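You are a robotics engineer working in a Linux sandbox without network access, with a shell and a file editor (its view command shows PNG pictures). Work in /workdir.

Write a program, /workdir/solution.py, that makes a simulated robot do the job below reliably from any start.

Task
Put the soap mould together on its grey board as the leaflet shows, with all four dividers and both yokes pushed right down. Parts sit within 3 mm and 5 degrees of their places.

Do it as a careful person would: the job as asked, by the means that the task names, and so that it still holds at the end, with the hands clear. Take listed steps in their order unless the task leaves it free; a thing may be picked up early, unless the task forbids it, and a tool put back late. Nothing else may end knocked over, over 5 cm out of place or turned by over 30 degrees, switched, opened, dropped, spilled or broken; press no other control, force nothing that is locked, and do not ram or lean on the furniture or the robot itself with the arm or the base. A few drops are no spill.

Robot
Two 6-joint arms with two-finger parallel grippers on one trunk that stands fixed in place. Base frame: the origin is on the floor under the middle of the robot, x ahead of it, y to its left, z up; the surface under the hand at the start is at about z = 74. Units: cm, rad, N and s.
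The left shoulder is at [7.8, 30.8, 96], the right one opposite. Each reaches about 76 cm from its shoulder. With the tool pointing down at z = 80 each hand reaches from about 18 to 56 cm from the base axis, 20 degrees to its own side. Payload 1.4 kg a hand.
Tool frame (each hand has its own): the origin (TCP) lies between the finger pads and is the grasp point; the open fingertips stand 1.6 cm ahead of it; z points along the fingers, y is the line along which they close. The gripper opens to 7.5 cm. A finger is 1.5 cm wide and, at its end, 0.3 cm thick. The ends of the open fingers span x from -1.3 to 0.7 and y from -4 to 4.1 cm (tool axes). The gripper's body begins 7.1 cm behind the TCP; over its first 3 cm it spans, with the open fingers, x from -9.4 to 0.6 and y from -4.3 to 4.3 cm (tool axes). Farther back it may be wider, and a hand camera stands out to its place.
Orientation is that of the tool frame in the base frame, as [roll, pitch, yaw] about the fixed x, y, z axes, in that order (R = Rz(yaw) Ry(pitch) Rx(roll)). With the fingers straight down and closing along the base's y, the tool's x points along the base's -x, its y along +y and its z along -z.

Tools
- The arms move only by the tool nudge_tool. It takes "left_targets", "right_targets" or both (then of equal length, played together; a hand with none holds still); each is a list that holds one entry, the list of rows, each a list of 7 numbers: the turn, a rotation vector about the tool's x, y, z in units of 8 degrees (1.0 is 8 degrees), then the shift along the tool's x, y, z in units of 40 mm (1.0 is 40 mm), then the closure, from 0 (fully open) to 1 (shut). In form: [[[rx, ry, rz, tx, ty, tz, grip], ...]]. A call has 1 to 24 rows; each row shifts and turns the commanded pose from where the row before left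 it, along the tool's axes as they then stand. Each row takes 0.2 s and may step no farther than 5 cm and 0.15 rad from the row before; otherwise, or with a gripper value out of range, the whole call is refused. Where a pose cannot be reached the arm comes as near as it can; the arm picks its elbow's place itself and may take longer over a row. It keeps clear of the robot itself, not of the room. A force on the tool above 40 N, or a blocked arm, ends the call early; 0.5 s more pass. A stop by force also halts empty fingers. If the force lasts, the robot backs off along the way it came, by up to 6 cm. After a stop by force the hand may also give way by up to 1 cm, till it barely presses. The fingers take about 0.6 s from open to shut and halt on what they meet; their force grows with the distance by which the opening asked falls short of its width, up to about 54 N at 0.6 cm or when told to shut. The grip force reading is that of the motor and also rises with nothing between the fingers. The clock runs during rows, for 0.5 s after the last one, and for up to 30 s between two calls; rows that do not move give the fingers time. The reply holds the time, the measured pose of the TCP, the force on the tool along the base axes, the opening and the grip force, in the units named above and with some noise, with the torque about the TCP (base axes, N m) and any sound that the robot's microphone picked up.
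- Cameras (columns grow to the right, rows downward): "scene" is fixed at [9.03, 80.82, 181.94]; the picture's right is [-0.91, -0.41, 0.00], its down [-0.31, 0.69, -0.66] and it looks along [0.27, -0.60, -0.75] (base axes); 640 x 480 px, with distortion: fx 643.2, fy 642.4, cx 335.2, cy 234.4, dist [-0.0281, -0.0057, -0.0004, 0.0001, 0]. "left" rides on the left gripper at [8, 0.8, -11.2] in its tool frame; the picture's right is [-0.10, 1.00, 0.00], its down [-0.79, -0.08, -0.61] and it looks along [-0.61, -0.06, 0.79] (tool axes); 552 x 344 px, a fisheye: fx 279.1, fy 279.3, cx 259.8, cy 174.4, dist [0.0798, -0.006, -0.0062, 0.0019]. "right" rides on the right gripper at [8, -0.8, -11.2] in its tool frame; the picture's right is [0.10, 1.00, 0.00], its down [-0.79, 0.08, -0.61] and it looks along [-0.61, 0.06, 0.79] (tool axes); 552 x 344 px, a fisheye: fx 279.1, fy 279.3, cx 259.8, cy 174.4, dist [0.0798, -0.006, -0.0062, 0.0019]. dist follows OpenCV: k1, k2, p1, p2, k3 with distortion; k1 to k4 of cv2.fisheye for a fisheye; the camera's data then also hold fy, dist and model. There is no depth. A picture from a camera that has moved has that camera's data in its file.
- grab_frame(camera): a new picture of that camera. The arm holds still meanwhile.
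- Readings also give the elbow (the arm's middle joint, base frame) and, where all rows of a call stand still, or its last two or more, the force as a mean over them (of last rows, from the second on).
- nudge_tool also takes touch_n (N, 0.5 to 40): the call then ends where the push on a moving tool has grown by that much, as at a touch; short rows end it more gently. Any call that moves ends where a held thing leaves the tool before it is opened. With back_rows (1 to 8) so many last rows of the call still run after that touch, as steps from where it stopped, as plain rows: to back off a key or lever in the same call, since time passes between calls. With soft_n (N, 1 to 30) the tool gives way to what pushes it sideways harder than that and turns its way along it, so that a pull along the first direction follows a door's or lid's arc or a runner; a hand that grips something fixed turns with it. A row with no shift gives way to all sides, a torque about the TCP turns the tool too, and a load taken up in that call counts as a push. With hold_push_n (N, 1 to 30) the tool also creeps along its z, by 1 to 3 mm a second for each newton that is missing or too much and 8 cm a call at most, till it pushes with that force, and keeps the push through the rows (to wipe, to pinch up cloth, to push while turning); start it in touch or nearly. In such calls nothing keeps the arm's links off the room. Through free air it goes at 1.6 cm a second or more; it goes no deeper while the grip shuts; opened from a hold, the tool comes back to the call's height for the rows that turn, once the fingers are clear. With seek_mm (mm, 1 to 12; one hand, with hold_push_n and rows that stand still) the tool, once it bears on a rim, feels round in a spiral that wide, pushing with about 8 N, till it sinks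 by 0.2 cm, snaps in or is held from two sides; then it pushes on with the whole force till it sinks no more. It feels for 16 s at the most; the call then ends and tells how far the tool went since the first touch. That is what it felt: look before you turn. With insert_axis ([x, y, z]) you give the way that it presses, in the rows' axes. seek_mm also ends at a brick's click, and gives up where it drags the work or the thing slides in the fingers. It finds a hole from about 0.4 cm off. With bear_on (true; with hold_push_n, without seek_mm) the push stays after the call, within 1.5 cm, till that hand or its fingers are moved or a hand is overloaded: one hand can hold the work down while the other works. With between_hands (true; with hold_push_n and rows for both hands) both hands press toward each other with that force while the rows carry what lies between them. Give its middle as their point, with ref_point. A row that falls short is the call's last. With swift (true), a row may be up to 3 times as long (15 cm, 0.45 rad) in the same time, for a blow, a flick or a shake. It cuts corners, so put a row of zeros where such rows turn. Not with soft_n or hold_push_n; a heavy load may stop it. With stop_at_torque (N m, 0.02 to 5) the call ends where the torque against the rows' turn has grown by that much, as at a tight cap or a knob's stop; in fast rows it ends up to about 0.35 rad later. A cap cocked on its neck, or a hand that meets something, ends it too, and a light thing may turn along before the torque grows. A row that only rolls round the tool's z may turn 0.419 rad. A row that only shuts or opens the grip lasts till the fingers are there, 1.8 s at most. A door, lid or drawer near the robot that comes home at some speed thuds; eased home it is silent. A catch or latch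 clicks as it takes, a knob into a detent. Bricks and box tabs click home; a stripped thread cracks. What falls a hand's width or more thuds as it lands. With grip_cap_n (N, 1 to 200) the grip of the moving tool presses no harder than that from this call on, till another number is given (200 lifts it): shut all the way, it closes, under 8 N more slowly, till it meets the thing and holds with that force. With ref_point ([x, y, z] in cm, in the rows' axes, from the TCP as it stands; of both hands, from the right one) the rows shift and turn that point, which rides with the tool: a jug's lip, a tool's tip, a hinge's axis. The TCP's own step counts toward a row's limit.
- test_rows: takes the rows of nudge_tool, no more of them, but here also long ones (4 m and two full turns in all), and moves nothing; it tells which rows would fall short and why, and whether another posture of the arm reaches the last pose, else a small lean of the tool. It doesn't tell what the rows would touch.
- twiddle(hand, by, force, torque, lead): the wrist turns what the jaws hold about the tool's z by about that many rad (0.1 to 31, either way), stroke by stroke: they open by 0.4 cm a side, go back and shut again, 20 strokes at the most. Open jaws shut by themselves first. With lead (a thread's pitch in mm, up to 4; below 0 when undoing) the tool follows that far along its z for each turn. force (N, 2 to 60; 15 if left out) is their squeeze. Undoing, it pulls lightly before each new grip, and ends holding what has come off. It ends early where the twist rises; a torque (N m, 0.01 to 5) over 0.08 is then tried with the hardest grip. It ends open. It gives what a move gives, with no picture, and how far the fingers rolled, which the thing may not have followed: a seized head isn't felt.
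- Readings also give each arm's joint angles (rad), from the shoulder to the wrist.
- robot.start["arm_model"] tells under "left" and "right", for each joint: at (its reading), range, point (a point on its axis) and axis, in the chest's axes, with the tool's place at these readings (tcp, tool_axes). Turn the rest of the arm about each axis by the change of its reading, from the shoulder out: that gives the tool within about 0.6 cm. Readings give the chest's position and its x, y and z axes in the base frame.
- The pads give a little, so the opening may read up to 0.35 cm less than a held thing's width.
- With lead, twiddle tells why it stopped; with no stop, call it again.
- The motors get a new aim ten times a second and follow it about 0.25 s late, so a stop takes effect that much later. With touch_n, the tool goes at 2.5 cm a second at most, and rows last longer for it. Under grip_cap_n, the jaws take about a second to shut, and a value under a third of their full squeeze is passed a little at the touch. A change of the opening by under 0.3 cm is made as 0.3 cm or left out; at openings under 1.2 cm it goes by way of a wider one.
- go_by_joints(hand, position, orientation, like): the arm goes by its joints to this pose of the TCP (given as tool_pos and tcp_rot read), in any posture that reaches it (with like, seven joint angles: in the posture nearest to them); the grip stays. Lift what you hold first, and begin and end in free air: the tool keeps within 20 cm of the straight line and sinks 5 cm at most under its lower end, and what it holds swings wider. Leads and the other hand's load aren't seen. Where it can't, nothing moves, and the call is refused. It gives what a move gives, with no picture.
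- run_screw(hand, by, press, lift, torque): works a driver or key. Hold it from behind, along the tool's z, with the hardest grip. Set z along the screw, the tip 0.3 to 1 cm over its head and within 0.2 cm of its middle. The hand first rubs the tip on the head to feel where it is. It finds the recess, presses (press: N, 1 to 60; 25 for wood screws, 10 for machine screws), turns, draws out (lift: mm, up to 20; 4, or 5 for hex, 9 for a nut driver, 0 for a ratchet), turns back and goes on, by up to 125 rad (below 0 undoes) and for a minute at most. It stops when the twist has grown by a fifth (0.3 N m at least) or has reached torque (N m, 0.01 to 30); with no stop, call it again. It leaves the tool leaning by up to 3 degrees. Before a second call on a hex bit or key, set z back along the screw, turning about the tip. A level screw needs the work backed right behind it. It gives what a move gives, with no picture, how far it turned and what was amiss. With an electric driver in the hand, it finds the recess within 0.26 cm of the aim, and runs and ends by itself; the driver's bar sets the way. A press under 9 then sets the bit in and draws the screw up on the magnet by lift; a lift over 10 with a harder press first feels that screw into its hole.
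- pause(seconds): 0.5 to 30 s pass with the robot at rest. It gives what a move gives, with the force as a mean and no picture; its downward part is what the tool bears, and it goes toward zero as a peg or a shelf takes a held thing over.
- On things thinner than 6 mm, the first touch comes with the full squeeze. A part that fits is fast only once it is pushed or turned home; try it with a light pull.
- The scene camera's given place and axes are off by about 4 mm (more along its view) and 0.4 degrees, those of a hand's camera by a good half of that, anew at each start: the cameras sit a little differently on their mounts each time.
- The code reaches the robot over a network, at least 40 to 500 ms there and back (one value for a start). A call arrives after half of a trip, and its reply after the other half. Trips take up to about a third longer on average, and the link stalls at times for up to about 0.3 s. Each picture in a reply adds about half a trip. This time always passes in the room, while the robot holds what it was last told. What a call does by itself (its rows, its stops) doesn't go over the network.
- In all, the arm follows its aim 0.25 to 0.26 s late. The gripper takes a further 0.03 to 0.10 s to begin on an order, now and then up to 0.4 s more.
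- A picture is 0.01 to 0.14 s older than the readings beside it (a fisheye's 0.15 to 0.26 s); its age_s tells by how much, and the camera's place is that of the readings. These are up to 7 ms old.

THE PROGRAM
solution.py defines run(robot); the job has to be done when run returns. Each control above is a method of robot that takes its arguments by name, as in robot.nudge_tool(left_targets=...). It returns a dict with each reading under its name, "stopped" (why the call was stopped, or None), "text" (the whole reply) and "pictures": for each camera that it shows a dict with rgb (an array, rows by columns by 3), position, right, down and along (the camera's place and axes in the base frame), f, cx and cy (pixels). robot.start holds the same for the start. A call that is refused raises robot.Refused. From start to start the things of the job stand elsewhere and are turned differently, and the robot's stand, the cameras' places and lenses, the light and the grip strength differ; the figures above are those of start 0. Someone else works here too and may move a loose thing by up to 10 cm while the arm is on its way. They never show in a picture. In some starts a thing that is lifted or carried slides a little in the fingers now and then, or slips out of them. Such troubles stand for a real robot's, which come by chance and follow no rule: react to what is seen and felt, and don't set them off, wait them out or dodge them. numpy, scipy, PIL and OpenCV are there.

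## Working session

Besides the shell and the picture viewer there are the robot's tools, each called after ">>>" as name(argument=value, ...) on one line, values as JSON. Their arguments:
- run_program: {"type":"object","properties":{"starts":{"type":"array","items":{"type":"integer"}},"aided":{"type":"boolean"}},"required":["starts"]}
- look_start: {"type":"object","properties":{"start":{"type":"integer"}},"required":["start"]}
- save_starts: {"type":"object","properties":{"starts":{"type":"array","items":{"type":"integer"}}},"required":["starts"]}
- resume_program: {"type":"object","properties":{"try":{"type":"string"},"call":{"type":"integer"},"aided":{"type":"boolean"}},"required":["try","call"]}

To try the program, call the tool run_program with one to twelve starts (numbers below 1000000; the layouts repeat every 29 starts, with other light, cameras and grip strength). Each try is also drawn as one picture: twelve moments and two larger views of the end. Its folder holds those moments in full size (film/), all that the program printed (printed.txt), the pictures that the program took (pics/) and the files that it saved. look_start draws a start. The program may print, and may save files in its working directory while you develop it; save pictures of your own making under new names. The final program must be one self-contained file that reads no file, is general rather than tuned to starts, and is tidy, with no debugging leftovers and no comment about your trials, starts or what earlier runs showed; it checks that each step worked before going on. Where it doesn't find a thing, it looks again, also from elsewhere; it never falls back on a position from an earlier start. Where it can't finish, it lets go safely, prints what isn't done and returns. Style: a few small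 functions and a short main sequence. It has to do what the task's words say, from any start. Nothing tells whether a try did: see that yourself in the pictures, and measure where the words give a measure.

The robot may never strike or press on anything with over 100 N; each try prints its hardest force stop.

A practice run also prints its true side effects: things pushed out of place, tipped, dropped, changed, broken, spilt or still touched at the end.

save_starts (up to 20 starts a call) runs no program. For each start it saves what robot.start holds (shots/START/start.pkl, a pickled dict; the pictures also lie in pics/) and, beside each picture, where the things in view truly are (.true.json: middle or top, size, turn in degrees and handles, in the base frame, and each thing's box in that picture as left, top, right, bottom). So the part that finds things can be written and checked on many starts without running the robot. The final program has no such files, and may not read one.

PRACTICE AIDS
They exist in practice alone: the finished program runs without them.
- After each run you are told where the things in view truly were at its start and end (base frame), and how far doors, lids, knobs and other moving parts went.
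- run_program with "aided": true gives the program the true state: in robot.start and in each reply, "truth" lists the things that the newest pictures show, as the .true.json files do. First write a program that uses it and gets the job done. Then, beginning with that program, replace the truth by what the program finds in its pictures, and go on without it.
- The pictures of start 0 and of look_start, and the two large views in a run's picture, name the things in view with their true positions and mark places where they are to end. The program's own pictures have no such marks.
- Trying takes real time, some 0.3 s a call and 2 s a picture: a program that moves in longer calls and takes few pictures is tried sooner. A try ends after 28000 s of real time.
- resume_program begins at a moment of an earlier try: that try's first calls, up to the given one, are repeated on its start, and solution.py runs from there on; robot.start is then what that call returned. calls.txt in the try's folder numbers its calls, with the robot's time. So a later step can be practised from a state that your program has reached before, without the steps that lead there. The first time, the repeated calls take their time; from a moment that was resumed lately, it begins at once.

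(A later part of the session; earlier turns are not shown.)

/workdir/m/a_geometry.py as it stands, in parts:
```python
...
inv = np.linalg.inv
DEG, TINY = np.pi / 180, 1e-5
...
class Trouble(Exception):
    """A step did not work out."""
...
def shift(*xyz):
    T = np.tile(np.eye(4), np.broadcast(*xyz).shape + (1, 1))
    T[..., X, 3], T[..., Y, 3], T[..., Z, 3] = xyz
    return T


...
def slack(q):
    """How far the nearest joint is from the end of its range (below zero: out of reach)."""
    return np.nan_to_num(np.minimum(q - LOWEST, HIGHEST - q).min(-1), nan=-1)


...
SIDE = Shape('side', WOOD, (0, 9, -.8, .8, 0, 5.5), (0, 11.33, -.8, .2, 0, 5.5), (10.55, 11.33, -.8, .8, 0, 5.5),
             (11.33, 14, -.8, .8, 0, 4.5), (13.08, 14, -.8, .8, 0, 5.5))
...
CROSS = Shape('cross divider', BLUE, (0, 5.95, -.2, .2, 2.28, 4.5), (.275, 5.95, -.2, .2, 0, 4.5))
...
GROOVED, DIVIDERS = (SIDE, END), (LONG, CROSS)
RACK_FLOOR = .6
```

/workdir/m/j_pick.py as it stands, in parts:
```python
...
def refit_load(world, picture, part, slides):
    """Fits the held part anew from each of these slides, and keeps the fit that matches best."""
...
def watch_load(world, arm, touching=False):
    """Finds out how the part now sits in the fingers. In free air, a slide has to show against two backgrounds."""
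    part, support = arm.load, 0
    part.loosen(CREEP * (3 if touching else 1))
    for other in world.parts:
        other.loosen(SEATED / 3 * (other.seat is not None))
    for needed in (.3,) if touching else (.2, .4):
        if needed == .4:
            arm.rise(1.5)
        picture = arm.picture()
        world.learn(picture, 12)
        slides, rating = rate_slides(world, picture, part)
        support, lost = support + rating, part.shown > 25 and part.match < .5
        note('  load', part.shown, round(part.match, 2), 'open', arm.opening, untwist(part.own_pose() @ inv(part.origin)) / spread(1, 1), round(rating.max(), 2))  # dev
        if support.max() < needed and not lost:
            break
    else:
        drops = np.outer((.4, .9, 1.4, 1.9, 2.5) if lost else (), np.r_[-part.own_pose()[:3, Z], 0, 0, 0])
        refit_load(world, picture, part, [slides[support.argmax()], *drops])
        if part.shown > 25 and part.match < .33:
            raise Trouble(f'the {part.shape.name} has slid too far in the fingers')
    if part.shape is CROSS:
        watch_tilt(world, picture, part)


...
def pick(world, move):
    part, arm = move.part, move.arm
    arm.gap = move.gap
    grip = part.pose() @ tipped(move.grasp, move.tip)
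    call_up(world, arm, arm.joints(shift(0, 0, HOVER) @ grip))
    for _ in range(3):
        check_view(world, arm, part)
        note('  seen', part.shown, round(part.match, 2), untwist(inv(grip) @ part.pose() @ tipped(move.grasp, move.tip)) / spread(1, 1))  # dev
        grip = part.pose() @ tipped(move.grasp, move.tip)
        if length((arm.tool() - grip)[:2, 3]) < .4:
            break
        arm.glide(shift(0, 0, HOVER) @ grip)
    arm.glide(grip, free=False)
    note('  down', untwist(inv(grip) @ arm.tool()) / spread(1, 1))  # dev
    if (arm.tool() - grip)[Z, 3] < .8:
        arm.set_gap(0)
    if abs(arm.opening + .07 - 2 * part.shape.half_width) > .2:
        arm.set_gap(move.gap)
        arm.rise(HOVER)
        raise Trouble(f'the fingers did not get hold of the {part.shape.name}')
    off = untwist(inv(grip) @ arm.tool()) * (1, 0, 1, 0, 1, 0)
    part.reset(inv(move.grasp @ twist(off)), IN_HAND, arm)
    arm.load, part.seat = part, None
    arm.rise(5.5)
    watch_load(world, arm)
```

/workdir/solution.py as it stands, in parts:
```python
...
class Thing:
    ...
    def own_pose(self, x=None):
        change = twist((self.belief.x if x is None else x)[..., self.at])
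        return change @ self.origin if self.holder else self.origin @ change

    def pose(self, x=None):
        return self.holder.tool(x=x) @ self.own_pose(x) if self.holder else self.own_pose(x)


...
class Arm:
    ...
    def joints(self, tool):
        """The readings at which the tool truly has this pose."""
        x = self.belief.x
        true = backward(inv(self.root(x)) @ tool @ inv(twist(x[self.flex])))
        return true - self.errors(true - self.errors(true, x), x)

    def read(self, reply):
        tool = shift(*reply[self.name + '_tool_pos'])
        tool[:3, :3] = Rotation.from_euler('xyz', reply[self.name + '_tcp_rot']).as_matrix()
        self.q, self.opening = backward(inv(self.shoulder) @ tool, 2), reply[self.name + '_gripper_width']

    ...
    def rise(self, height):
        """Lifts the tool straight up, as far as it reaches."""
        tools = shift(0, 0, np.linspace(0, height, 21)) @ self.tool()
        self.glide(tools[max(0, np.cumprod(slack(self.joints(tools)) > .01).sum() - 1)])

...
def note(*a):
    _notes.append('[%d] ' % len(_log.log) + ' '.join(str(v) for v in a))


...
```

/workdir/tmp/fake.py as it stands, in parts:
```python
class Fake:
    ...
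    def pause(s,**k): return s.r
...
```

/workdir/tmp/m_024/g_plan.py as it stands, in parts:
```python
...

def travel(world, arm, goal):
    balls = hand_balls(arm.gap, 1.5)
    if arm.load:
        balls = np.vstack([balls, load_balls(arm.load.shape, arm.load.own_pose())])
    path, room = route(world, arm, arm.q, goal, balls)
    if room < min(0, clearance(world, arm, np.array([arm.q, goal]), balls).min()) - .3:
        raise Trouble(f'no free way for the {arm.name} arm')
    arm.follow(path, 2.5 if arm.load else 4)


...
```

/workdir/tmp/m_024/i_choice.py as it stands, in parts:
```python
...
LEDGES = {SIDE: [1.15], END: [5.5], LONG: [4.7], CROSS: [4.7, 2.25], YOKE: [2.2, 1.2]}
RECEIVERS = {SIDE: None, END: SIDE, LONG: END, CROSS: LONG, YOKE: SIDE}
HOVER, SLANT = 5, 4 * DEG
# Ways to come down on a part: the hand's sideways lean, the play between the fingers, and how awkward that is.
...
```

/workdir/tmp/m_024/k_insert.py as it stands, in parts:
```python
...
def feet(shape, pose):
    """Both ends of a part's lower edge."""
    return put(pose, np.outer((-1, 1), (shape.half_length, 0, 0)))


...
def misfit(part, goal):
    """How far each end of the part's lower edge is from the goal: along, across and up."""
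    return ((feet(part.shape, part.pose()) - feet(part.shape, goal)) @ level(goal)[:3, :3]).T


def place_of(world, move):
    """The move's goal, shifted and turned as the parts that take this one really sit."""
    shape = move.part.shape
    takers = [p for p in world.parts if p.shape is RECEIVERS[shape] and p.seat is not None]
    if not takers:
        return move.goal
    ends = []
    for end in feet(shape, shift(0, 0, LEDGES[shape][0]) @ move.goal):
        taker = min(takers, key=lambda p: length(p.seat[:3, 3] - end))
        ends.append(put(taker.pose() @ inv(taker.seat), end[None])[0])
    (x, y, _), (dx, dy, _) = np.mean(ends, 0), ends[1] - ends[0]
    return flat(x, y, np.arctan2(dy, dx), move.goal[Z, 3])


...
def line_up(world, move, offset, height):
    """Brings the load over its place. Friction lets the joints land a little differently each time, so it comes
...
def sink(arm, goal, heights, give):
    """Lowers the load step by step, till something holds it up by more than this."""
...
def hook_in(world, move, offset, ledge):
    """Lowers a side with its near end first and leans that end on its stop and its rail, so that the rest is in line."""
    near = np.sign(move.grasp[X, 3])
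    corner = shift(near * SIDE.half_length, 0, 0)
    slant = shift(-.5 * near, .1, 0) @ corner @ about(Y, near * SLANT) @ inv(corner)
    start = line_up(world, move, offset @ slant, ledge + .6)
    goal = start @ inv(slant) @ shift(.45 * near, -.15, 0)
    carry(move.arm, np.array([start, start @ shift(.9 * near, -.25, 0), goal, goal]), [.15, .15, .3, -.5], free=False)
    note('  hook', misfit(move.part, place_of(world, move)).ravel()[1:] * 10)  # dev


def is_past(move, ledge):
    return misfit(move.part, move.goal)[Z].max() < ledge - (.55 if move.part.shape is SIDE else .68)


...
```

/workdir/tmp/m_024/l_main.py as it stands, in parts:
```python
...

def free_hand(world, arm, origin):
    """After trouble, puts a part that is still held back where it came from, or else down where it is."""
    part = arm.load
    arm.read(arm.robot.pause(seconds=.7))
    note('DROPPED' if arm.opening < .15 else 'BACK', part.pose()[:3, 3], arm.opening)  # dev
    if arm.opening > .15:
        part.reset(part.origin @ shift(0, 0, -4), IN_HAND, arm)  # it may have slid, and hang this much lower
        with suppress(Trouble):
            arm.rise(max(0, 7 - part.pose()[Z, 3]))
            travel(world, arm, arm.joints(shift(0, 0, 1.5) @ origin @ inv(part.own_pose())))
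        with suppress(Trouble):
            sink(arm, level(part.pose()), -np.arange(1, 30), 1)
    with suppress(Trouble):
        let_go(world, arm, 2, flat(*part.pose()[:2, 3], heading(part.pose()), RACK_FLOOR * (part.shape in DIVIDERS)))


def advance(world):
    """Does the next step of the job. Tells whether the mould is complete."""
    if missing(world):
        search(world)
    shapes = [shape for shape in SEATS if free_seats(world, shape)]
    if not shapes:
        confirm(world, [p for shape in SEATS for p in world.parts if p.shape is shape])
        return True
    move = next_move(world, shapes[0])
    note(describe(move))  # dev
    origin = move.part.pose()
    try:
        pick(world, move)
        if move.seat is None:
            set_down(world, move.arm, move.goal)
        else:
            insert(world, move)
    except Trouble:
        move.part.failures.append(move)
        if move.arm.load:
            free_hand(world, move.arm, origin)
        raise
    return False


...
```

View /workdir/tmp/a.png

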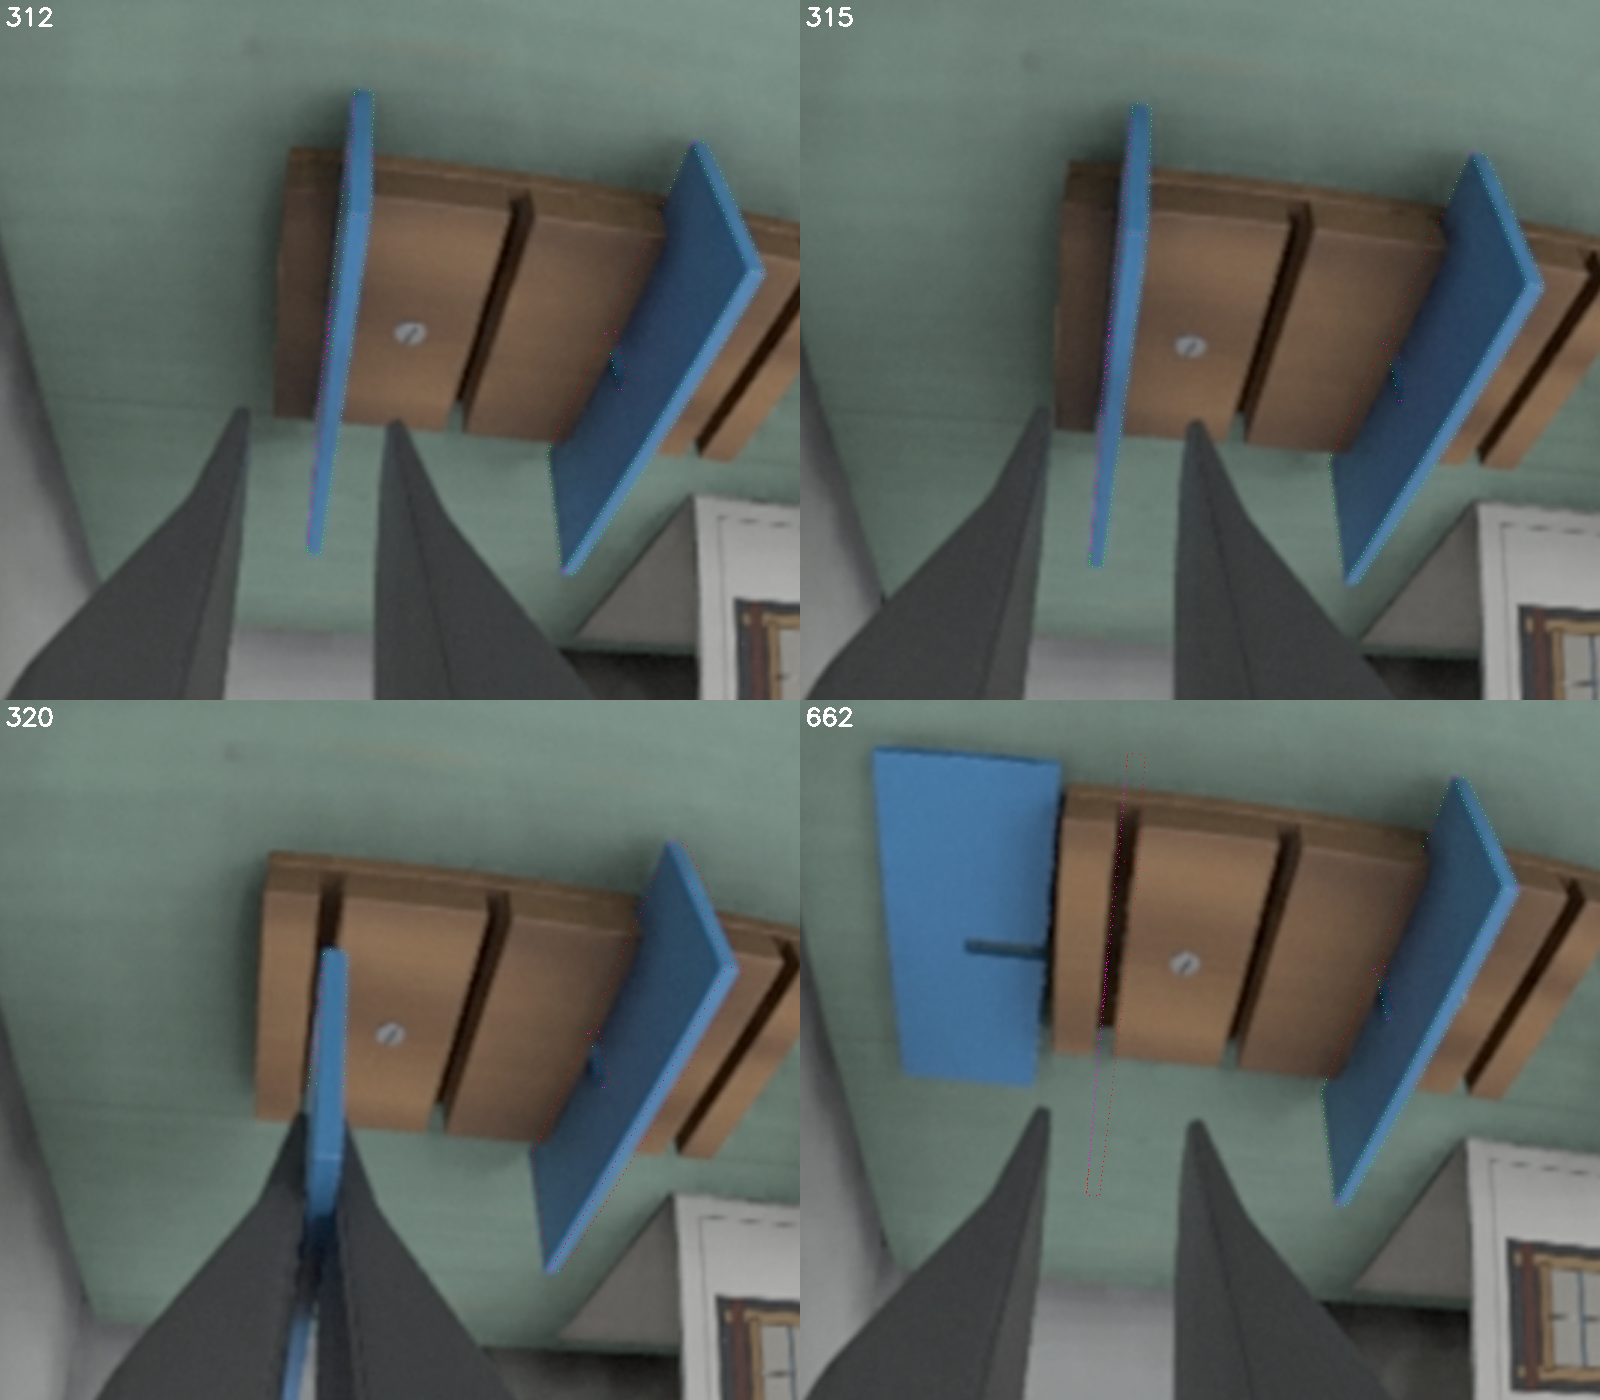

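```bash
cd /workdir; python3 - <<'E'
def sub(p,a,b):
    s=open(p).read(); assert a in s,(p,a); open(p,'w').write(s.replace(a,b,1))
sub('m/a_geometry.py','RACK_FLOOR = .6','RACK_FLOOR, RACK_DEPTH = .6, 1.5')
sub('m/j_pick.py','''        drops = np.outer((.4, .9, 1.4, 1.9, 2.5) if lost else (), np.r_[-part.own_pose()[:3, Z], 0, 0, 0])
        refit_load(world, picture, part, [slides[support.argmax()], *drops])
        if part.shown > 25 and part.match < .33:
''','''        down = np.r_[-part.own_pose()[:3, Z], 0, 0, 0]
        refit_load(world, picture, part, [slides[support.argmax()], *np.outer((.4, .9, 1.4, 1.9, 2.5) if lost else (), down)])
        if part.shown > 25 and part.match < .33:
            world.belief.x[part.at] = 4 * down  # the lowest that it may hang
''')
sub('m/g_plan.py','''def travel(world, arm, goal):
''','''def travel(world, arm, goal):
    if slack(goal) < -.03:
        raise Trouble(f'the {arm.name} arm does not reach')
''')
sub('m/k_insert.py','''    if not takers:
''','''    if move.seat is None or not takers:
''')
sub('m/k_insert.py','[.15, .15, .3, -.5]','[.15, .15, .3, -.7]')
sub('m/k_insert.py','''    return misfit(move.part, move.goal)[Z].max() < ledge - (.55 if move.part.shape is SIDE else .68)
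''','''    up = misfit(move.part, move.goal)[Z]
    return up.min() < ledge - .68 and up.max() < ledge - (.35 if move.part.shape is SIDE else .68)
''')
s=open('m/l_main.py').read(); a=s.index('def free_hand'); b=s.index('    with suppress(Trouble):\n        let_go')
s=s[:a]+'''def free_hand(world, move, origin):
    """After trouble, puts a part that is still held back where it came from, or else down where it is."""
    part, arm = move.part, move.arm
    arm.read(arm.robot.pause(seconds=.7))
    note('DROPPED' if arm.opening < .15 else 'BACK', part.pose()[:3, 3], arm.opening)  # dev
    if arm.opening > .15:
        with suppress(Trouble):
            arm.rise(max(0, 8 - feet(part.shape, part.pose())[:, Z].min()))
            travel(world, arm, arm.joints(shift(0, 0, LIFT) @ origin @ inv(part.origin)))
            if part.shape in DIVIDERS:
                pass_ledge(world, move._replace(goal=origin, seat=None), RACK_DEPTH)
        with suppress(Trouble):
            sink(arm, part.pose(), -np.arange(1, 30), 1)
'''+s[b:]
s=s.replace('free_hand(world, move.arm, origin)','free_hand(world, move, origin)')
open('m/l_main.py','w').write(s)
sub('m/j_pick.py','arm.rise(5.5)','arm.rise(LIFT)')
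sub('m/i_choice.py','HOVER, SLANT = 5, 4 * DEG','HOVER, LIFT, SLANT = 5, 5.5, 4 * DEG')
E
./build.sh; cat >> solution.py <<'E'


_pass, _forced = pass_ledge, Counter()


def pass_ledge(world, move, ledge):
    sh = move.part.shape
    if move.seat is not None and ledge == LEDGES[sh][0]:
        _forced[sh] += 1
        if _forced[sh] in ((1, 4) if sh is CROSS else (1,)):
            line_up(world, move, np.eye(4), ledge + .6)
            raise Trouble('forced ' + sh.name)
    _pass(world, move, ledge)
E
```

```text
1515 solution.py
```

>>> run_program(starts=[135,100,138,132,89,101,122,127], aided=true)

```text
start 135: the program ran to its end; ended at 1240 s after 786 calls; force stops 0; side effects: none; picture: runs/025_start135/film.png
truly, at the start (base frame, cm): mould side middle [44.6, 14.1, 76.8], turned -180.0 degrees; mould end middle [43.4, -43.1, 76.7], turned -86.0 degrees; yoke middle [48.2, 29.1, 75.5], turned -44.0 degrees; mould side middle [50.5, 18.5, 76.8], turned 180.0 degrees; mould end middle [42.2, -33.9, 76.7], turned -22.0 degrees; yoke middle [37.1, -8.2, 75.5], turned -15.0 degrees; long divider middle [57.0, -28.3, 76.9], turned 0.0 degrees; cross divider middle [57.0, -32.1, 76.9], turned -90.0 degrees; cross divider middle [57.0, -35.9, 76.9], turned -90.0 degrees; cross divider middle [57.0, -39.7, 76.9], turned -90.0 degrees; red coupling middle [35.7, 43.9, 74.9], turned 180.0 degrees; yellow coupling middle [40.7, 43.9, 74.9], turned 180.0 degrees; leaflet middle [71.6, -5.2, 88.7], turned -91.0 degrees; green coupling middle [45.7, 43.9, 74.9], turned 180.0 degrees; blue coupling middle [50.3, 43.9, 74.9], turned -180.0 degrees; scent can middle [63.7, 38.0, 83.0], turned -90.0 degrees
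truly, at the end (base frame, cm): mould side middle [57.3, -6.9, 78.2], turned -90.0 degrees; mould end middle [50.4, -16.7, 78.1], turned -90.0 degrees; yoke middle [50.5, 5.3, 80.2], turned -90.0 degrees; mould side middle [43.6, -7.0, 78.2], turned 90.0 degrees; mould end middle [50.4, 2.8, 78.1], turned 90.0 degrees; yoke middle [50.5, -19.1, 80.2], turned -90.0 degrees; long divider middle [50.4, -7.0, 78.5], turned 90.0 degrees; cross divider middle [50.4, -7.0, 78.5], turned -90.0 degrees; cross divider middle [50.4, -11.5, 78.5], turned -90.0 degrees; cross divider middle [50.4, -2.6, 78.5], turned -90.0 degrees; red coupling middle [35.7, 43.9, 74.9], turned 180.0 degrees; yellow coupling middle [40.7, 43.9, 74.9], turned 180.0 degrees; green coupling middle [45.7, 43.9, 74.9], turned 180.0 degrees; blue coupling middle [50.3, 43.9, 74.9], turned -180.0 degrees; scent can middle [63.7, 38.0, 83.0], turned -90.0 degrees
Trying again: forced side.
Trying again: forced end.
Trying again: forced long divider.
Trying again: forced cross divider.
Trying again: forced cross divider.
Trying again: forced yoke.
The mould is together.
calls 786 pictures 170 cpu 93 MB 265

start 100: the program ran to its end; ended at 1270 s after 809 calls; force stops 0; side effects: none; picture: runs/025_start100/film.png
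truly, at the start (base frame, cm): mould side middle [50.3, 14.7, 76.8], turned -1.0 degrees; mould end middle [34.7, -27.9, 76.7], turned 160.0 degrees; yoke middle [41.5, 30.9, 75.5], turned -127.0 degrees; mould side middle [50.5, 18.5, 76.8], turned 180.0 degrees; mould end middle [45.8, -39.1, 76.7], turned 4.0 degrees; yoke middle [34.6, -8.2, 75.5], turned -158.0 degrees; long divider middle [57.0, -28.3, 76.9], turned 0.0 degrees; cross divider middle [57.0, -32.1, 76.9], turned -90.0 degrees; cross divider middle [57.0, -35.9, 76.9], turned -90.0 degrees; cross divider middle [57.0, -39.7, 76.9], turned -90.0 degrees; red coupling middle [35.7, 43.9, 74.9], turned 180.0 degrees; yellow coupling middle [40.7, 43.9, 74.9], turned 180.0 degrees; green coupling middle [45.7, 43.9, 74.9], turned 180.0 degrees; blue coupling middle [50.3, 43.9, 74.9], turned -180.0 degrees; scent can middle [63.7, 38.0, 83.0], turned -90.0 degrees; colour can middle [63.7, 51.0, 83.0], turned -90.0 degrees
truly, at the end (base frame, cm): mould side middle [57.3, -7.1, 78.2], turned -90.0 degrees; mould end middle [50.5, -16.9, 78.1], turned -90.0 degrees; yoke middle [50.5, 5.1, 80.2], turned -90.0 degrees; mould side middle [43.6, -7.1, 78.2], turned 90.0 degrees; mould end middle [50.5, 2.7, 78.1], turned 90.0 degrees; yoke middle [50.5, -19.3, 80.2], turned 90.0 degrees; long divider middle [50.6, -7.2, 78.5], turned 90.0 degrees; cross divider middle [50.5, -2.6, 78.5], turned -90.0 degrees; cross divider middle [50.5, -11.6, 78.5], turned -90.0 degrees; cross divider middle [50.5, -7.1, 78.5], turned -90.0 degrees; red coupling middle [35.7, 43.9, 74.9], turned 180.0 degrees; yellow coupling middle [40.7, 43.9, 74.9], turned 180.0 degrees; green coupling middle [45.7, 43.9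, 74.9], turned 180.0 degrees; blue coupling middle [50.3, 43.9, 74.9], turned -180.0 degrees; scent can middle [63.7, 38.0, 83.0], turned -90.0 degrees
Trying again: forced side.
Trying again: forced end.
Trying again: forced long divider.
Trying again: forced cross divider.
Trying again: forced cross divider.
Trying again: forced yoke.
The mould is together.
calls 809 pictures 178 cpu 100 MB 264

start 138: the program ran to its end; ended at 1284 s after 721 calls; force stops 1, the hardest at 40 N; side effects: none; picture: runs/025_start138/film.png
truly, at the start (base frame, cm): mould side middle [36.7, 13.3, 76.8], turned -6.0 degrees; mould end middle [42.5, -45.6, 76.7], turned -92.0 degrees; yoke middle [31.1, 28.1, 75.5], turned 71.0 degrees; mould side middle [43.8, 21.3, 76.8], turned -179.0 degrees; mould end middle [30.0, -28.1, 76.7], turned 119.0 degrees; yoke middle [24.9, -6.8, 75.5], turned -20.0 degrees; long divider middle [47.0, -28.3, 76.9], turned 0.0 degrees; cross divider middle [47.0, -32.1, 76.9], turned -90.0 degrees; cross divider middle [47.0, -35.9, 76.9], turned -90.0 degrees; cross divider middle [47.0, -39.7, 76.9], turned -90.0 degrees; leaflet middle [62.6, -5.0, 88.7], turned -90.0 degrees; red coupling middle [25.7, 43.9, 74.9], turned 180.0 degrees; yellow coupling middle [30.7, 43.9, 74.9], turned 180.0 degrees; scent can middle [53.7, 38.0, 83.0], turned -90.0 degrees; green coupling middle [35.7, 43.9, 74.9], turned 180.0 degrees
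truly, at the end (base frame, cm): mould side middle [47.3, -7.1, 78.2], turned -90.0 degrees; mould end middle [40.5, -16.9, 78.1], turned -90.0 degrees; yoke middle [40.5, 5.2, 80.2], turned 90.0 degrees; mould side middle [33.6, -7.0, 78.2], turned 90.0 degrees; mould end middle [40.5, 2.7, 78.1], turned 90.0 degrees; yoke middle [40.5, -19.2, 80.2], turned -90.0 degrees; long divider middle [40.5, -7.1, 78.5], turned 90.0 degrees; cross divider middle [40.5, -2.5, 78.5], turned -90.0 degrees; cross divider middle [40.5, -11.5, 78.5], turned -90.0 degrees; cross divider middle [40.5, -7.0, 78.5], turned -90.0 degrees; red coupling middle [25.7, 43.9, 74.9], turned 180.0 degrees; yellow coupling middle [30.7, 43.9, 74.9], turned 180.0 degrees; green coupling middle [35.7, 43.9, 74.9], turned 180.0 degrees; blue coupling middle [40.3, 43.9, 74.9], turned -180.0 degrees; scent can middle [53.7, 38.0, 83.0], turned -90.0 degrees; colour can middle [53.7, 51.0, 83.0], turned -90.0 degrees
Trying again: forced side.
Trying again: the end has slid too far in the fingers.
Trying again: forced end.
Trying again: forced long divider.
Trying again: forced cross divider.
Trying again: forced cross divider.
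Trying again: forced yoke.
The mould is together.
calls 721 pictures 154 cpu 91 MB 287

start 132: the program ran to its end; ended at 1546 s after 899 calls; force stops 0; side effects: none; picture: runs/025_start132/film.png
truly, at the start (base frame, cm): mould side middle [48.1, 14.1, 76.8], turned 1.0 degrees; mould end middle [40.9, -34.3, 76.7], turned 163.0 degrees; yoke middle [42.8, 31.8, 75.5], turned -58.0 degrees; mould side middle [56.2, 20.1, 76.8], turned 173.0 degrees; mould end middle [40.9, -44.0, 76.7], turned 98.0 degrees; yoke middle [33.9, -0.8, 75.5], turned -7.0 degrees; long divider middle [57.0, -28.3, 76.9], turned 0.0 degrees; cross divider middle [57.0, -32.1, 76.9], turned -90.0 degrees; cross divider middle [57.0, -35.9, 76.9], turned -90.0 degrees; cross divider middle [57.0, -39.7, 76.9], turned -90.0 degrees; red coupling middle [35.7, 43.9, 74.9], turned 180.0 degrees; yellow coupling middle [40.7, 43.9, 74.9], turned 180.0 degrees; green coupling middle [45.7, 43.9, 74.9], turned 180.0 degrees; blue coupling middle [50.3, 43.9, 74.9], turned -180.0 degrees; scent can middle [63.7, 38.0, 83.0], turned -90.0 degrees; colour can middle [63.7, 51.0, 83.0], turned -90.0 degrees
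truly, at the end (base frame, cm): mould side middle [57.3, -6.9, 78.2], turned -90.0 degrees; mould end middle [50.5, -16.8, 78.1], turned -90.0 degrees; yoke middle [50.5, 5.2, 80.2], turned -90.0 degrees; mould side middle [43.6, -7.0, 78.2], turned 90.0 degrees; mould end middle [50.4, 2.8, 78.1], turned 90.0 degrees; yoke middle [50.4, -19.2, 80.2], turned -90.0 degrees; long divider middle [50.5, -7.0, 78.5], turned 90.0 degrees; cross divider middle [50.5, -11.5, 78.5], turned -90.0 degrees; cross divider middle [50.5, -2.4, 78.5], turned -90.0 degrees; cross divider middle [50.4, -7.0, 78.5], turned -90.0 degrees; red coupling middle [35.7, 43.9, 74.9], turned 180.0 degrees; yellow coupling middle [40.7, 43.9, 74.9], turned 180.0 degrees; green coupling middle [45.7, 43.9, 74.9], turned 180.0 degrees; blue coupling middle [50.3, 43.9, 74.9], turned -180.0 degrees; scent can middle [63.7, 38.0, 83.0], turned -90.0 degrees
Trying again: forced side.
Trying again: forced end.
Trying again: forced long divider.
Trying again: forced cross divider.
Trying again: forced cross divider.
Trying again: forced yoke.
The mould is together.
calls 899 pictures 195 cpu 96 MB 266

start 89: the program ran to its end; ended at 1283 s after 743 calls; force stops 0; side effects: none; picture: runs/025_start89/film.png
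truly, at the start (base frame, cm): mould side middle [46.6, 33.4, 76.8], turned -7.0 degrees; mould end middle [31.0, -30.7, 76.7], turned -164.0 degrees; yoke middle [44.5, 28.5, 75.5], turned -90.0 degrees; mould side middle [42.2, 19.6, 76.8], turned -160.0 degrees; mould end middle [38.2, -34.5, 76.7], turned 13.0 degrees; yoke middle [32.8, -1.7, 75.5], turned 0.0 degrees; long divider middle [52.0, -23.3, 76.9], turned 0.0 degrees; cross divider middle [52.0, -27.1, 76.9], turned -90.0 degrees; cross divider middle [52.0, -30.9, 76.9], turned -90.0 degrees; cross divider middle [52.0, -34.7, 76.9], turned -90.0 degrees; leaflet middle [67.6, 0.0, 88.7], turned -90.0 degrees
truly, at the end (base frame, cm): mould side middle [52.3, -1.9, 78.2], turned -90.0 degrees; mould end middle [45.5, -11.7, 78.1], turned -90.0 degrees; yoke middle [45.5, 10.3, 80.2], turned -90.0 degrees; mould side middle [38.6, -1.9, 78.2], turned 90.0 degrees; mould end middle [45.5, 7.8, 78.1], turned 90.0 degrees; yoke middle [45.4, -14.1, 80.2], turned -90.0 degrees; long divider middle [45.4, -2.0, 78.5], turned 90.0 degrees; cross divider middle [45.5, -2.0, 78.5], turned -89.0 degrees; cross divider middle [45.4, -6.5, 78.5], turned -89.0 degrees; cross divider middle [45.5, 2.5, 78.5], turned -90.0 degrees; red coupling middle [30.7, 48.9, 74.9], turned 180.0 degrees; yellow coupling middle [35.7, 48.9, 74.9], turned 180.0 degrees; green coupling middle [40.7, 48.9, 74.9], turned 180.0 degrees; blue coupling middle [45.3, 48.9, 74.9], turned -180.0 degrees; scent can middle [58.7, 43.0, 83.0], turned -90.0 degrees; colour can middle [58.7, 56.0, 83.0], turned -90.0 degrees
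Trying again: forced side.
Trying again: the yoke is not where it was.
Trying again: forced end.
Trying again: forced long divider.
Trying again: forced cross divider.
Trying again: forced cross divider.
Trying again: forced yoke.
The mould is together.
calls 743 pictures 168 cpu 106 MB 264

start 101: the program ran to its end; ended at 1108 s after 729 calls; force stops 0; side effects: none; picture: runs/025_start101/film.png
truly, at the start (base frame, cm): mould side middle [40.8, 28.1, 76.8], turned -6.0 degrees; mould end middle [29.4, -41.1, 76.7], turned -110.0 degrees; yoke middle [42.8, 20.3, 75.5], turned -81.0 degrees; mould side middle [37.1, 11.9, 76.8], turned 179.0 degrees; mould end middle [28.7, -24.7, 76.7], turned 165.0 degrees; yoke middle [26.5, -1.8, 75.5], turned -170.0 degrees; long divider middle [47.0, -28.3, 76.9], turned 0.0 degrees; cross divider middle [47.0, -32.1, 76.9], turned -90.0 degrees; cross divider middle [47.0, -35.9, 76.9], turned -90.0 degrees; cross divider middle [47.0, -39.7, 76.9], turned -90.0 degrees; leaflet middle [62.6, -5.0, 88.7], turned -90.0 degrees; red coupling middle [25.7, 43.9, 74.9], turned 180.0 degrees; scent can middle [53.7, 38.0, 83.0], turned -90.0 degrees; yellow coupling middle [30.7, 43.9, 74.9], turned 180.0 degrees
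truly, at the end (base frame, cm): mould side middle [47.3, -7.1, 78.2], turned -90.0 degrees; mould end middle [40.5, -16.8, 78.1], turned -90.0 degrees; yoke middle [40.6, 5.1, 80.2], turned -90.0 degrees; mould side middle [33.7, -7.1, 78.2], turned 90.0 degrees; mould end middle [40.5, 2.7, 78.1], turned 90.0 degrees; yoke middle [40.5, -19.3, 80.2], turned 90.0 degrees; long divider middle [40.6, -7.1, 78.5], turned 90.0 degrees; cross divider middle [40.5, -11.5, 78.5], turned -90.0 degrees; cross divider middle [40.5, -2.5, 78.5], turned -90.0 degrees; cross divider middle [40.5, -7.0, 78.5], turned -90.0 degrees; red coupling middle [25.7, 43.9, 74.9], turned 180.0 degrees; yellow coupling middle [30.7, 43.9, 74.9], turned 180.0 degrees; green coupling middle [35.7, 43.9, 74.9], turned 180.0 degrees; blue coupling middle [40.3, 43.9, 74.9], turned -180.0 degrees; scent can middle [53.7, 38.0, 83.0], turned -90.0 degrees; colour can middle [53.7, 51.0, 83.0], turned -90.0 degrees
Trying again: forced side.
Trying again: forced end.
Trying again: forced long divider.
Trying again: forced cross divider.
Trying again: the cross divider is not where it was.
Trying again: forced cross divider.
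Trying again: forced yoke.
The mould is together.
calls 729 pictures 166 cpu 104 MB 287

start 122: the program ran to its end; ended at 1201 s after 685 calls; force stops 0; side effects: none; picture: runs/025_start122/film.png
truly, at the start (base frame, cm): mould side middle [52.3, -17.3, 76.8], turned -44.0 degrees; mould end middle [11.5, -61.2, 76.7], turned -142.0 degrees; yoke middle [67.2, -11.0, 75.5], turned -36.0 degrees; mould side middle [55.9, -15.6, 76.8], turned 135.0 degrees; mould end middle [9.3, -48.3, 76.7], turned 60.0 degrees; yoke middle [32.9, -15.7, 75.5], turned 148.0 degrees; long divider middle [27.4, -53.2, 76.9], turned -45.0 degrees; cross divider middle [24.7, -55.9, 76.9], turned -135.0 degrees; cross divider middle [22.0, -58.6, 76.9], turned -135.0 degrees; cross divider middle [19.3, -61.3, 76.9], turned -135.0 degrees; leaflet middle [54.9, -48.3, 88.7], turned -136.0 degrees
truly, at the end (base frame, cm): mould side middle [33.0, -28.8, 78.2], turned 45.0 degrees; mould end middle [30.9, -40.5, 78.1], turned -135.0 degrees; yoke middle [46.5, -25.1, 80.2], turned -135.0 degrees; mould side middle [42.7, -38.5, 78.2], turned -135.0 degrees; mould end middle [44.8, -26.8, 78.1], turned 45.0 degrees; yoke middle [29.1, -42.3, 80.2], turned 45.0 degrees; long divider middle [37.7, -33.7, 78.5], turned 45.0 degrees; cross divider middle [34.6, -36.8, 78.5], turned -135.0 degrees; cross divider middle [41.0, -30.5, 78.5], turned -135.0 degrees; cross divider middle [37.8, -33.6, 78.5], turned -135.0 degrees; leaflet middle [54.9, -48.3, 88.7], turned -136.0 degrees
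Trying again: forced side.
Trying again: forced end.
Trying again: forced long divider.
Trying again: forced cross divider.
Trying again: the cross divider is not where it was.
Trying again: forced cross divider.
Trying again: forced yoke.
The mould is together.
calls 685 pictures 153 cpu 87 MB 248

start 127: the program ran to its end; ended at 1081 s after 698 calls; force stops 0; side effects: none; picture: runs/025_start127/film.png
truly, at the start (base frame, cm): mould side middle [34.4, 16.1, 76.8], turned 169.0 degrees; mould end middle [26.2, -33.8, 76.7], turned -3.0 degrees; yoke middle [31.4, 35.6, 75.5], turned -102.0 degrees; mould side middle [31.0, 25.3, 76.8], turned 179.0 degrees; mould end middle [32.5, -34.5, 76.7], turned -13.0 degrees; yoke middle [21.0, -5.4, 75.5], turned -25.0 degrees; long divider middle [42.0, -23.3, 76.9], turned 0.0 degrees; cross divider middle [42.0, -27.1, 76.9], turned -90.0 degrees; cross divider middle [42.0, -30.9, 76.9], turned -90.0 degrees; cross divider middle [42.0, -34.7, 76.9], turned -90.0 degrees; leaflet middle [57.6, 0.0, 88.7], turned -90.0 degrees; scent can middle [48.7, 43.0, 83.0], turned -90.0 degrees
truly, at the end (base frame, cm): mould side middle [42.3, -2.0, 78.2], turned -90.0 degrees; mould end middle [35.5, 7.8, 78.1], turned 90.0 degrees; yoke middle [35.5, 10.2, 80.2], turned -90.0 degrees; mould side middle [28.7, -2.1, 78.2], turned 90.0 degrees; mould end middle [35.5, -11.8, 78.1], turned -90.0 degrees; yoke middle [35.5, -14.3, 80.2], turned 90.0 degrees; long divider middle [35.4, -2.0, 78.5], turned 90.0 degrees; cross divider middle [35.4, 2.5, 78.5], turned -90.0 degrees; cross divider middle [35.5, -1.9, 78.5], turned -90.0 degrees; cross divider middle [35.4, -6.4, 78.5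], turned -90.0 degrees; yellow coupling middle [25.7, 48.9, 74.9], turned 180.0 degrees; red coupling middle [20.7, 48.9, 74.9], turned 180.0 degrees; green coupling middle [30.7, 48.9, 74.9], turned 180.0 degrees; scent can middle [48.7, 43.0, 83.0], turned -90.0 degrees; blue coupling middle [35.3, 48.9, 74.9], turned -180.0 degrees; colour can middle [48.7, 56.0, 83.0], turned -90.0 degrees
Trying again: forced side.
Trying again: forced end.
Trying again: forced long divider.
Trying again: the cross divider is not where it was.
Trying again: forced cross divider.
Trying again: forced cross divider.
Trying again: forced yoke.
The mould is together.
calls 698 pictures 154 cpu 89 MB 260
```

```bash
cd /workdir; grep -n -B22 -A8 "STOPPED" runs/025_start138/notes.txt | cut -c1-260; for s in 101 122 127; do echo == $s; grep -B4 -A10 "GONE cross" runs/025_start$s/notes.txt | cut -c1-130; done
```

```text
67-[138]   load 68.0 0.79 open 1.54 [ 0.09 -0.02 -0.09 -0.05  0.37 -0.1 ] 0.0
68-[138]     SEEN [-0.6  -0.57 -1.32 15.3  15.34]
69-[139]     miss [-1.47 -0.93  1.3  16.74 15.96]
70-[140]     miss [ 1.56  1.76 -0.06 17.91 18.5 ]
71-[141]     miss [-1.65 -1.84 -0.68 15.67 15.16]
72-[142]     miss [ 0.95  1.59  0.96 18.71 20.41]
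73-[144]   load 74.0 0.84 open 1.54 [ 0.09 -0.02 -0.09 -0.09  0.34 -0.08] 0.0
74-[144]     SEEN [ 1.05  1.32  0.45 18.54 20.4 ]
75-[146]   hook [-1.   -0.97 -0.89 -0.71  3.34]
76-[148]   load 57.0 0.72 open 1.54 [ 0.05 -0.01 -0.09 -0.07  0.5  -0.03] 0.0
77-[148]   DIP 1.15 [-0.44 -0.52 -0.23 -0.33  2.99] 0 0
78-[149]   sink -0.7 [ 1.29  0.16  0.13 -0.05  0.19]
79-[149]   DOWN [ 1.29  0.16  0.13 -0.05  0.19]
80-[153]   LEFT side 263.0 0.9 [ 0.37 -1.04  0.27 -0.52 -0.02 -0.12]
81-[153]   LEFT side 135.0 0.9 [ 0.19  0.79  0.61  0.1   0.22 -0.06]
82-[153] MOVE end R4.8/5 t-20 c4
83-[157]   seen 211.0 0.86 [ 0.03 -0.1   0.03  0.13  0.09  0.25]
84-[158]   down [ 0.16  0.16  0.   -0.37  0.59 -0.16]
85-[162]   load 61.0 0.28 open 1.33 [-0.03  0.01 -0.01  0.05  0.1   0.09] 0.0
86-[165]   load 62.0 0.29 open 1.33 [-0.03  0.01 -0.01  0.04  0.11  0.13] 0.0
87-[165]   SLID [-0.02  0.   -0.04 -0.01  0.7  -0.01] 6 60.0 0.28
88-[166] BACK [41.13  1.96  3.01] 1.33
89:[168] STOPPED stopped in row 23 (right hand): the arm was blocked; the commanded pose is now the measured one t: 327.5 left_tool_pos: [25.38, 35.27, 101.01] left_tcp_rot: [-3.128, 0.019, -2.871] left_ft_force: [0.4, -0.2, 0.1] left_torque: [-0.02, -0.02, 0.
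90-[170]   sink -1 [ -2.8    0.65   0.7  -11.28 -12.71]
91-[171]   sink -2 [ -3.05   2.16   2.19 -23.13 -24.96]
92-[172]   sink -3 [ -3.94   0.38   0.41 -32.34 -34.44]
93-[173]   sink -4 [ -4.88   2.81   2.87 -43.22 -45.31]
94-[174]   sink -5 [ -4.15   0.23  -0.28 -51.57 -53.41]
95-[175]   sink -6 [ -3.28   2.34   3.08 -62.28 -63.72]
96-[176]   sink -7 [ -4.71   1.75   1.62 -73.04 -75.14]
97-[177]   sink -8 [ -4.46   1.05   1.09 -82.1  -83.28]
98-[178]   sink -9 [ -3.25   1.62   1.63 -92.16 -93.35]
99-[179]   sink -10 [  -3.92    0.79    0.83  -99.5  -100.17]
100-[180]   sink -11 [  -1.03    1.35    1.09 -100.79 -101.46]
101-[181]   sink -12 [  -1.78    0.69    0.05 -100.96 -101.76]
102:[182] STOPPED stopped in row 2 (right hand): the arm was blocked; the commanded pose is now the measured one t: 350.2 left_tool_pos: [25.38, 35.27, 101.02] left_tcp_rot: [-3.128, 0.019, -2.871] left_ft_force: [-0.4, -0.5, -0.1] left_torque: [-0.01, -0.01, 
103-[183] TROUBLE the end has slid too far in the fingers
104-[183] MOVE end R3.3/5 t-10 c4
105-[186]   seen 109.0 1.0 [-0.05  0.2  -0.06  0.13 -0.    0.29]
106-[187]   down [ 0.24  0.02  0.14 -0.24  0.56 -0.16]
107-[191]   load 44.0 0.86 open 1.33 [ 0.03  0.05 -0.03  0.02 -0.33  0.27] 0.0
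108-[194]   load 44.0 0.75 open 1.33 [ 0.04  0.06 -0.03 -0.06 -0.43  0.24] 0.0
109-[195]     miss [-2.53 -2.43 -2.32 59.62 58.87]
110-[196]     miss [-1.04  0.54  0.69 60.61 60.5 ]
--
422-[528]   TILT 0.1 0.157
423-[528]     SEEN [-0.8   0.98  0.91 19.44 19.22]
424-[529]     miss [ 0.89 -0.58 -0.88 20.79 21.29]
425-[530]     miss [-0.37 -0.7  -0.54 18.84 18.73]
426-[531]     miss [-0.24  0.81  0.5  19.73 19.75]
427-[532]     miss [ 0.12 -0.85 -0.67 19.91 20.16]
428-[534]   load 23.0 1.0 open 0.32 [-0.03  0.02  0.   -0.04  0.32  0.1 ] 0.0
429-[534]   TILT 0.1 0.149
430-[534]     SEEN [ 0.06 -0.91 -0.76 19.78 19.81]
431-[535]     miss [-0.83 -0.09  0.03 18.81 18.49]
432-[536]     miss [-0.1   0.52  0.22 20.19 19.99]
433-[537]     miss [-0.3   0.03  0.28 19.9  19.69]
434-[539]   load 24.0 1.0 open 0.32 [-0.03  0.02  0.   -0.03  0.31  0.12] 0.0
435-[539]   TILT -0.1 0.139
436-[539]     SEEN [-0.27 -0.12  0.01 19.81 19.47]
437-[540]   sink 0.85 [-0.65  0.38 -0.07  8.6   8.99]
438-[541]   sink 0.2 [3.32 0.06 0.3  2.97 3.95]
439-[543]   load 22.0 1.0 open 0.32 [-0.04  0.03  0.01  0.    0.35  0.14] 0.0
440-[543]   TILT -0.1 0.154
441-[543]   DIP 1.5 [ 3.38 -0.36 -0.26  2.53  3.27] 0 0
442-[544]   sink -1 [-0.53 -0.   -0.   -3.6  -3.36]
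443-[545]   sink -2 [-0.19  0.29  0.16 -4.   -3.64]
444:[546] STOPPED stopped in row 2 (right hand): the force on the tool passed its limit at 40 N (the readings are from after the stop); the commanded pose is now the measured one t: 988.6 left_tool_pos: [25.38, 35.28, 101.02] left_tcp_rot: [-3.129, 0.017, -2.8
445-[547] TROUBLE forced cross divider
446-[547] MOVE cross divider R2.4/10 c7
447-[550]   seen 154.0 0.95 [ 0.12 -0.02  0.07  0.09 -0.59 -0.03]
448-[551]   down [ 0.23 -0.03  0.08 -0.11  0.75 -0.07]
449-[555]   load 34.0 0.79 open 0.32 [-0.05  0.02 -0.01  0.04 -0.12  0.14] 0.0
450-[555]   TILT -1.3 0.154
451-[558]   load 31.0 0.87 open 0.32 [-0.07  0.02 -0.03  0.07  0.5   0.09] 0.01
452-[558]   TILT 0.1 0.153
== 101
[387]   TILT 0.1 0.123
[387]   DIP 1.5 [-0.48  0.44  0.2   1.32  1.47] 0 0
[388]   sink -1 [-0.49  0.31  0.31 -2.98 -2.98]
[389]   sink -2 [-0.   -0.33 -0.39 -3.84 -3.59]
[393]   GONE cross divider 138.0 0.391304347826087
[393] TROUBLE forced cross divider
[402]   guess 12 cross divider 0.01 [-0.  -0.   2.2]
[402]   guess 6 cross divider 0.01 [-0.  -0.   2.2]
[402]   guess 3 cross divider 0.01 [-0.  -0.   2.2]
[402]   guess 12 cross divider 0.06 [-4.5  -0.01  2.2 ]
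[402]   guess 6 cross divider 0.08 [-4.5  -0.01  2.2 ]
[402]   guess 3 cross divider 0.07 [-4.5  -0.01  2.2 ]
[402]   guess 12 cross divider 0.01 [ 4.5  -0.01  2.2 ]
[402]   guess 6 cross divider 0.0 [ 4.5  -0.01  2.2 ]
[402]   guess 3 cross divider 0.01 [ 4.49 -0.01  2.2 ]
--
[437]   LEFT long divider 199.0 0.74 [ 0.91  0.32  0.54  0.35  0.06 -0.05]
[437]   LEFT cross divider 46.0 1.0 [-0.   -0.1  -0.03  0.31  0.02 -0.2 ]
[437] MOVE cross divider R2.4/10 c1
[440]   seen 146.0 0.58 [ 0.04  0.16 -0.01 -0.19 -0.01  0.3 ]
[443]   GONE cross divider 90.0 0.3333333333333333
[443] TROUBLE the cross divider is not where it was
[452]   guess 12 cross divider 0.15 [-4.5  0.   2.2]
[452]   guess 6 cross divider 0.17 [-4.5  0.   2.2]
[452]   guess 3 cross divider 0.16 [-4.5   0.01  2.2 ]
[452]   guess 12 cross divider 0.28 [ 4.52 -0.    2.08]
[452]   guess 6 cross divider 0.28 [ 4.52 -0.01  2.07]
[452]   guess 3 cross divider 0.28 [ 4.52 -0.01  2.07]
[452]   guess 12 cross divider 0.66 [29.41  6.45  0.62]
[452]   guess 6 cross divider 0.68 [29.38  6.45  0.64]
[452]   guess 3 cross divider 0.64 [29.41  6.45  0.62]
== 122
[403]   LEFT end 0.0 0.0 [ 0.41  0.01  0.08  0.69 -0.16 -0.18]
[403]   LEFT long divider 0.0 0.0 [0.46 0.68 0.5  0.26 0.03 0.29]
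[403] TROUBLE forced cross divider
[403] MOVE cross divider R2.4/10 c1
[406]   GONE cross divider 167.0 0.31137724550898205
[406] TROUBLE the cross divider is not where it was
[415]   guess 12 cross divider 0.03 [-0.   -0.01  2.2 ]
[415]   guess 6 cross divider 0.0 [-0.   -0.01  2.2 ]
[415]   guess 3 cross divider 0.0 [-0.   -0.01  2.2 ]
[415]   guess 12 cross divider 0.12 [-4.5  -0.01  2.2 ]
[415]   guess 6 cross divider 0.06 [-4.51 -0.02  2.2 ]
[415]   guess 3 cross divider 0.06 [-4.51 -0.04  2.2 ]
[415]   guess 12 cross divider 0.01 [ 4.5 -0.   2.2]
[415]   guess 6 cross divider 0.0 [ 4.5  -0.01  2.2 ]
[415]   guess 3 cross divider 0.0 [ 4.5  -0.01  2.2 ]
== 127
[304]   LEFT end 1.0 1.0 [-0.35 -0.03  0.19  0.27 -0.08 -0.03]
[304]   LEFT long divider 74.0 0.99 [-0.25  0.37  1.9  -0.9   0.04 -0.14]
[304]   LEFT side 146.0 0.7 [ 1.03 -0.71 -0.2   0.11  0.    0.11]
[304] MOVE cross divider R2.4/10 c1
[307]   GONE cross divider 136.0 0.125
[307] TROUBLE the cross divider is not where it was
[316]   guess 12 cross divider 0.05 [-0.01  0.02  2.2 ]
[316]   guess 6 cross divider 0.06 [-0.01  0.05  2.2 ]
[316]   guess 3 cross divider 0.07 [-0.02  0.07  2.2 ]
[316]   guess 12 cross divider 0.1 [-4.5   0.03  2.2 ]
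[316]   guess 6 cross divider 0.09 [-4.51  0.05  2.2 ]
[316]   guess 3 cross divider 0.09 [-4.51  0.06  2.2 ]
[316]   guess 12 cross divider 0.04 [4.49 0.02 2.2 ]
[316]   guess 6 cross divider 0.04 [4.49 0.04 2.2 ]
[316]   guess 3 cross divider 0.04 [4.48 0.07 2.2 ]
```

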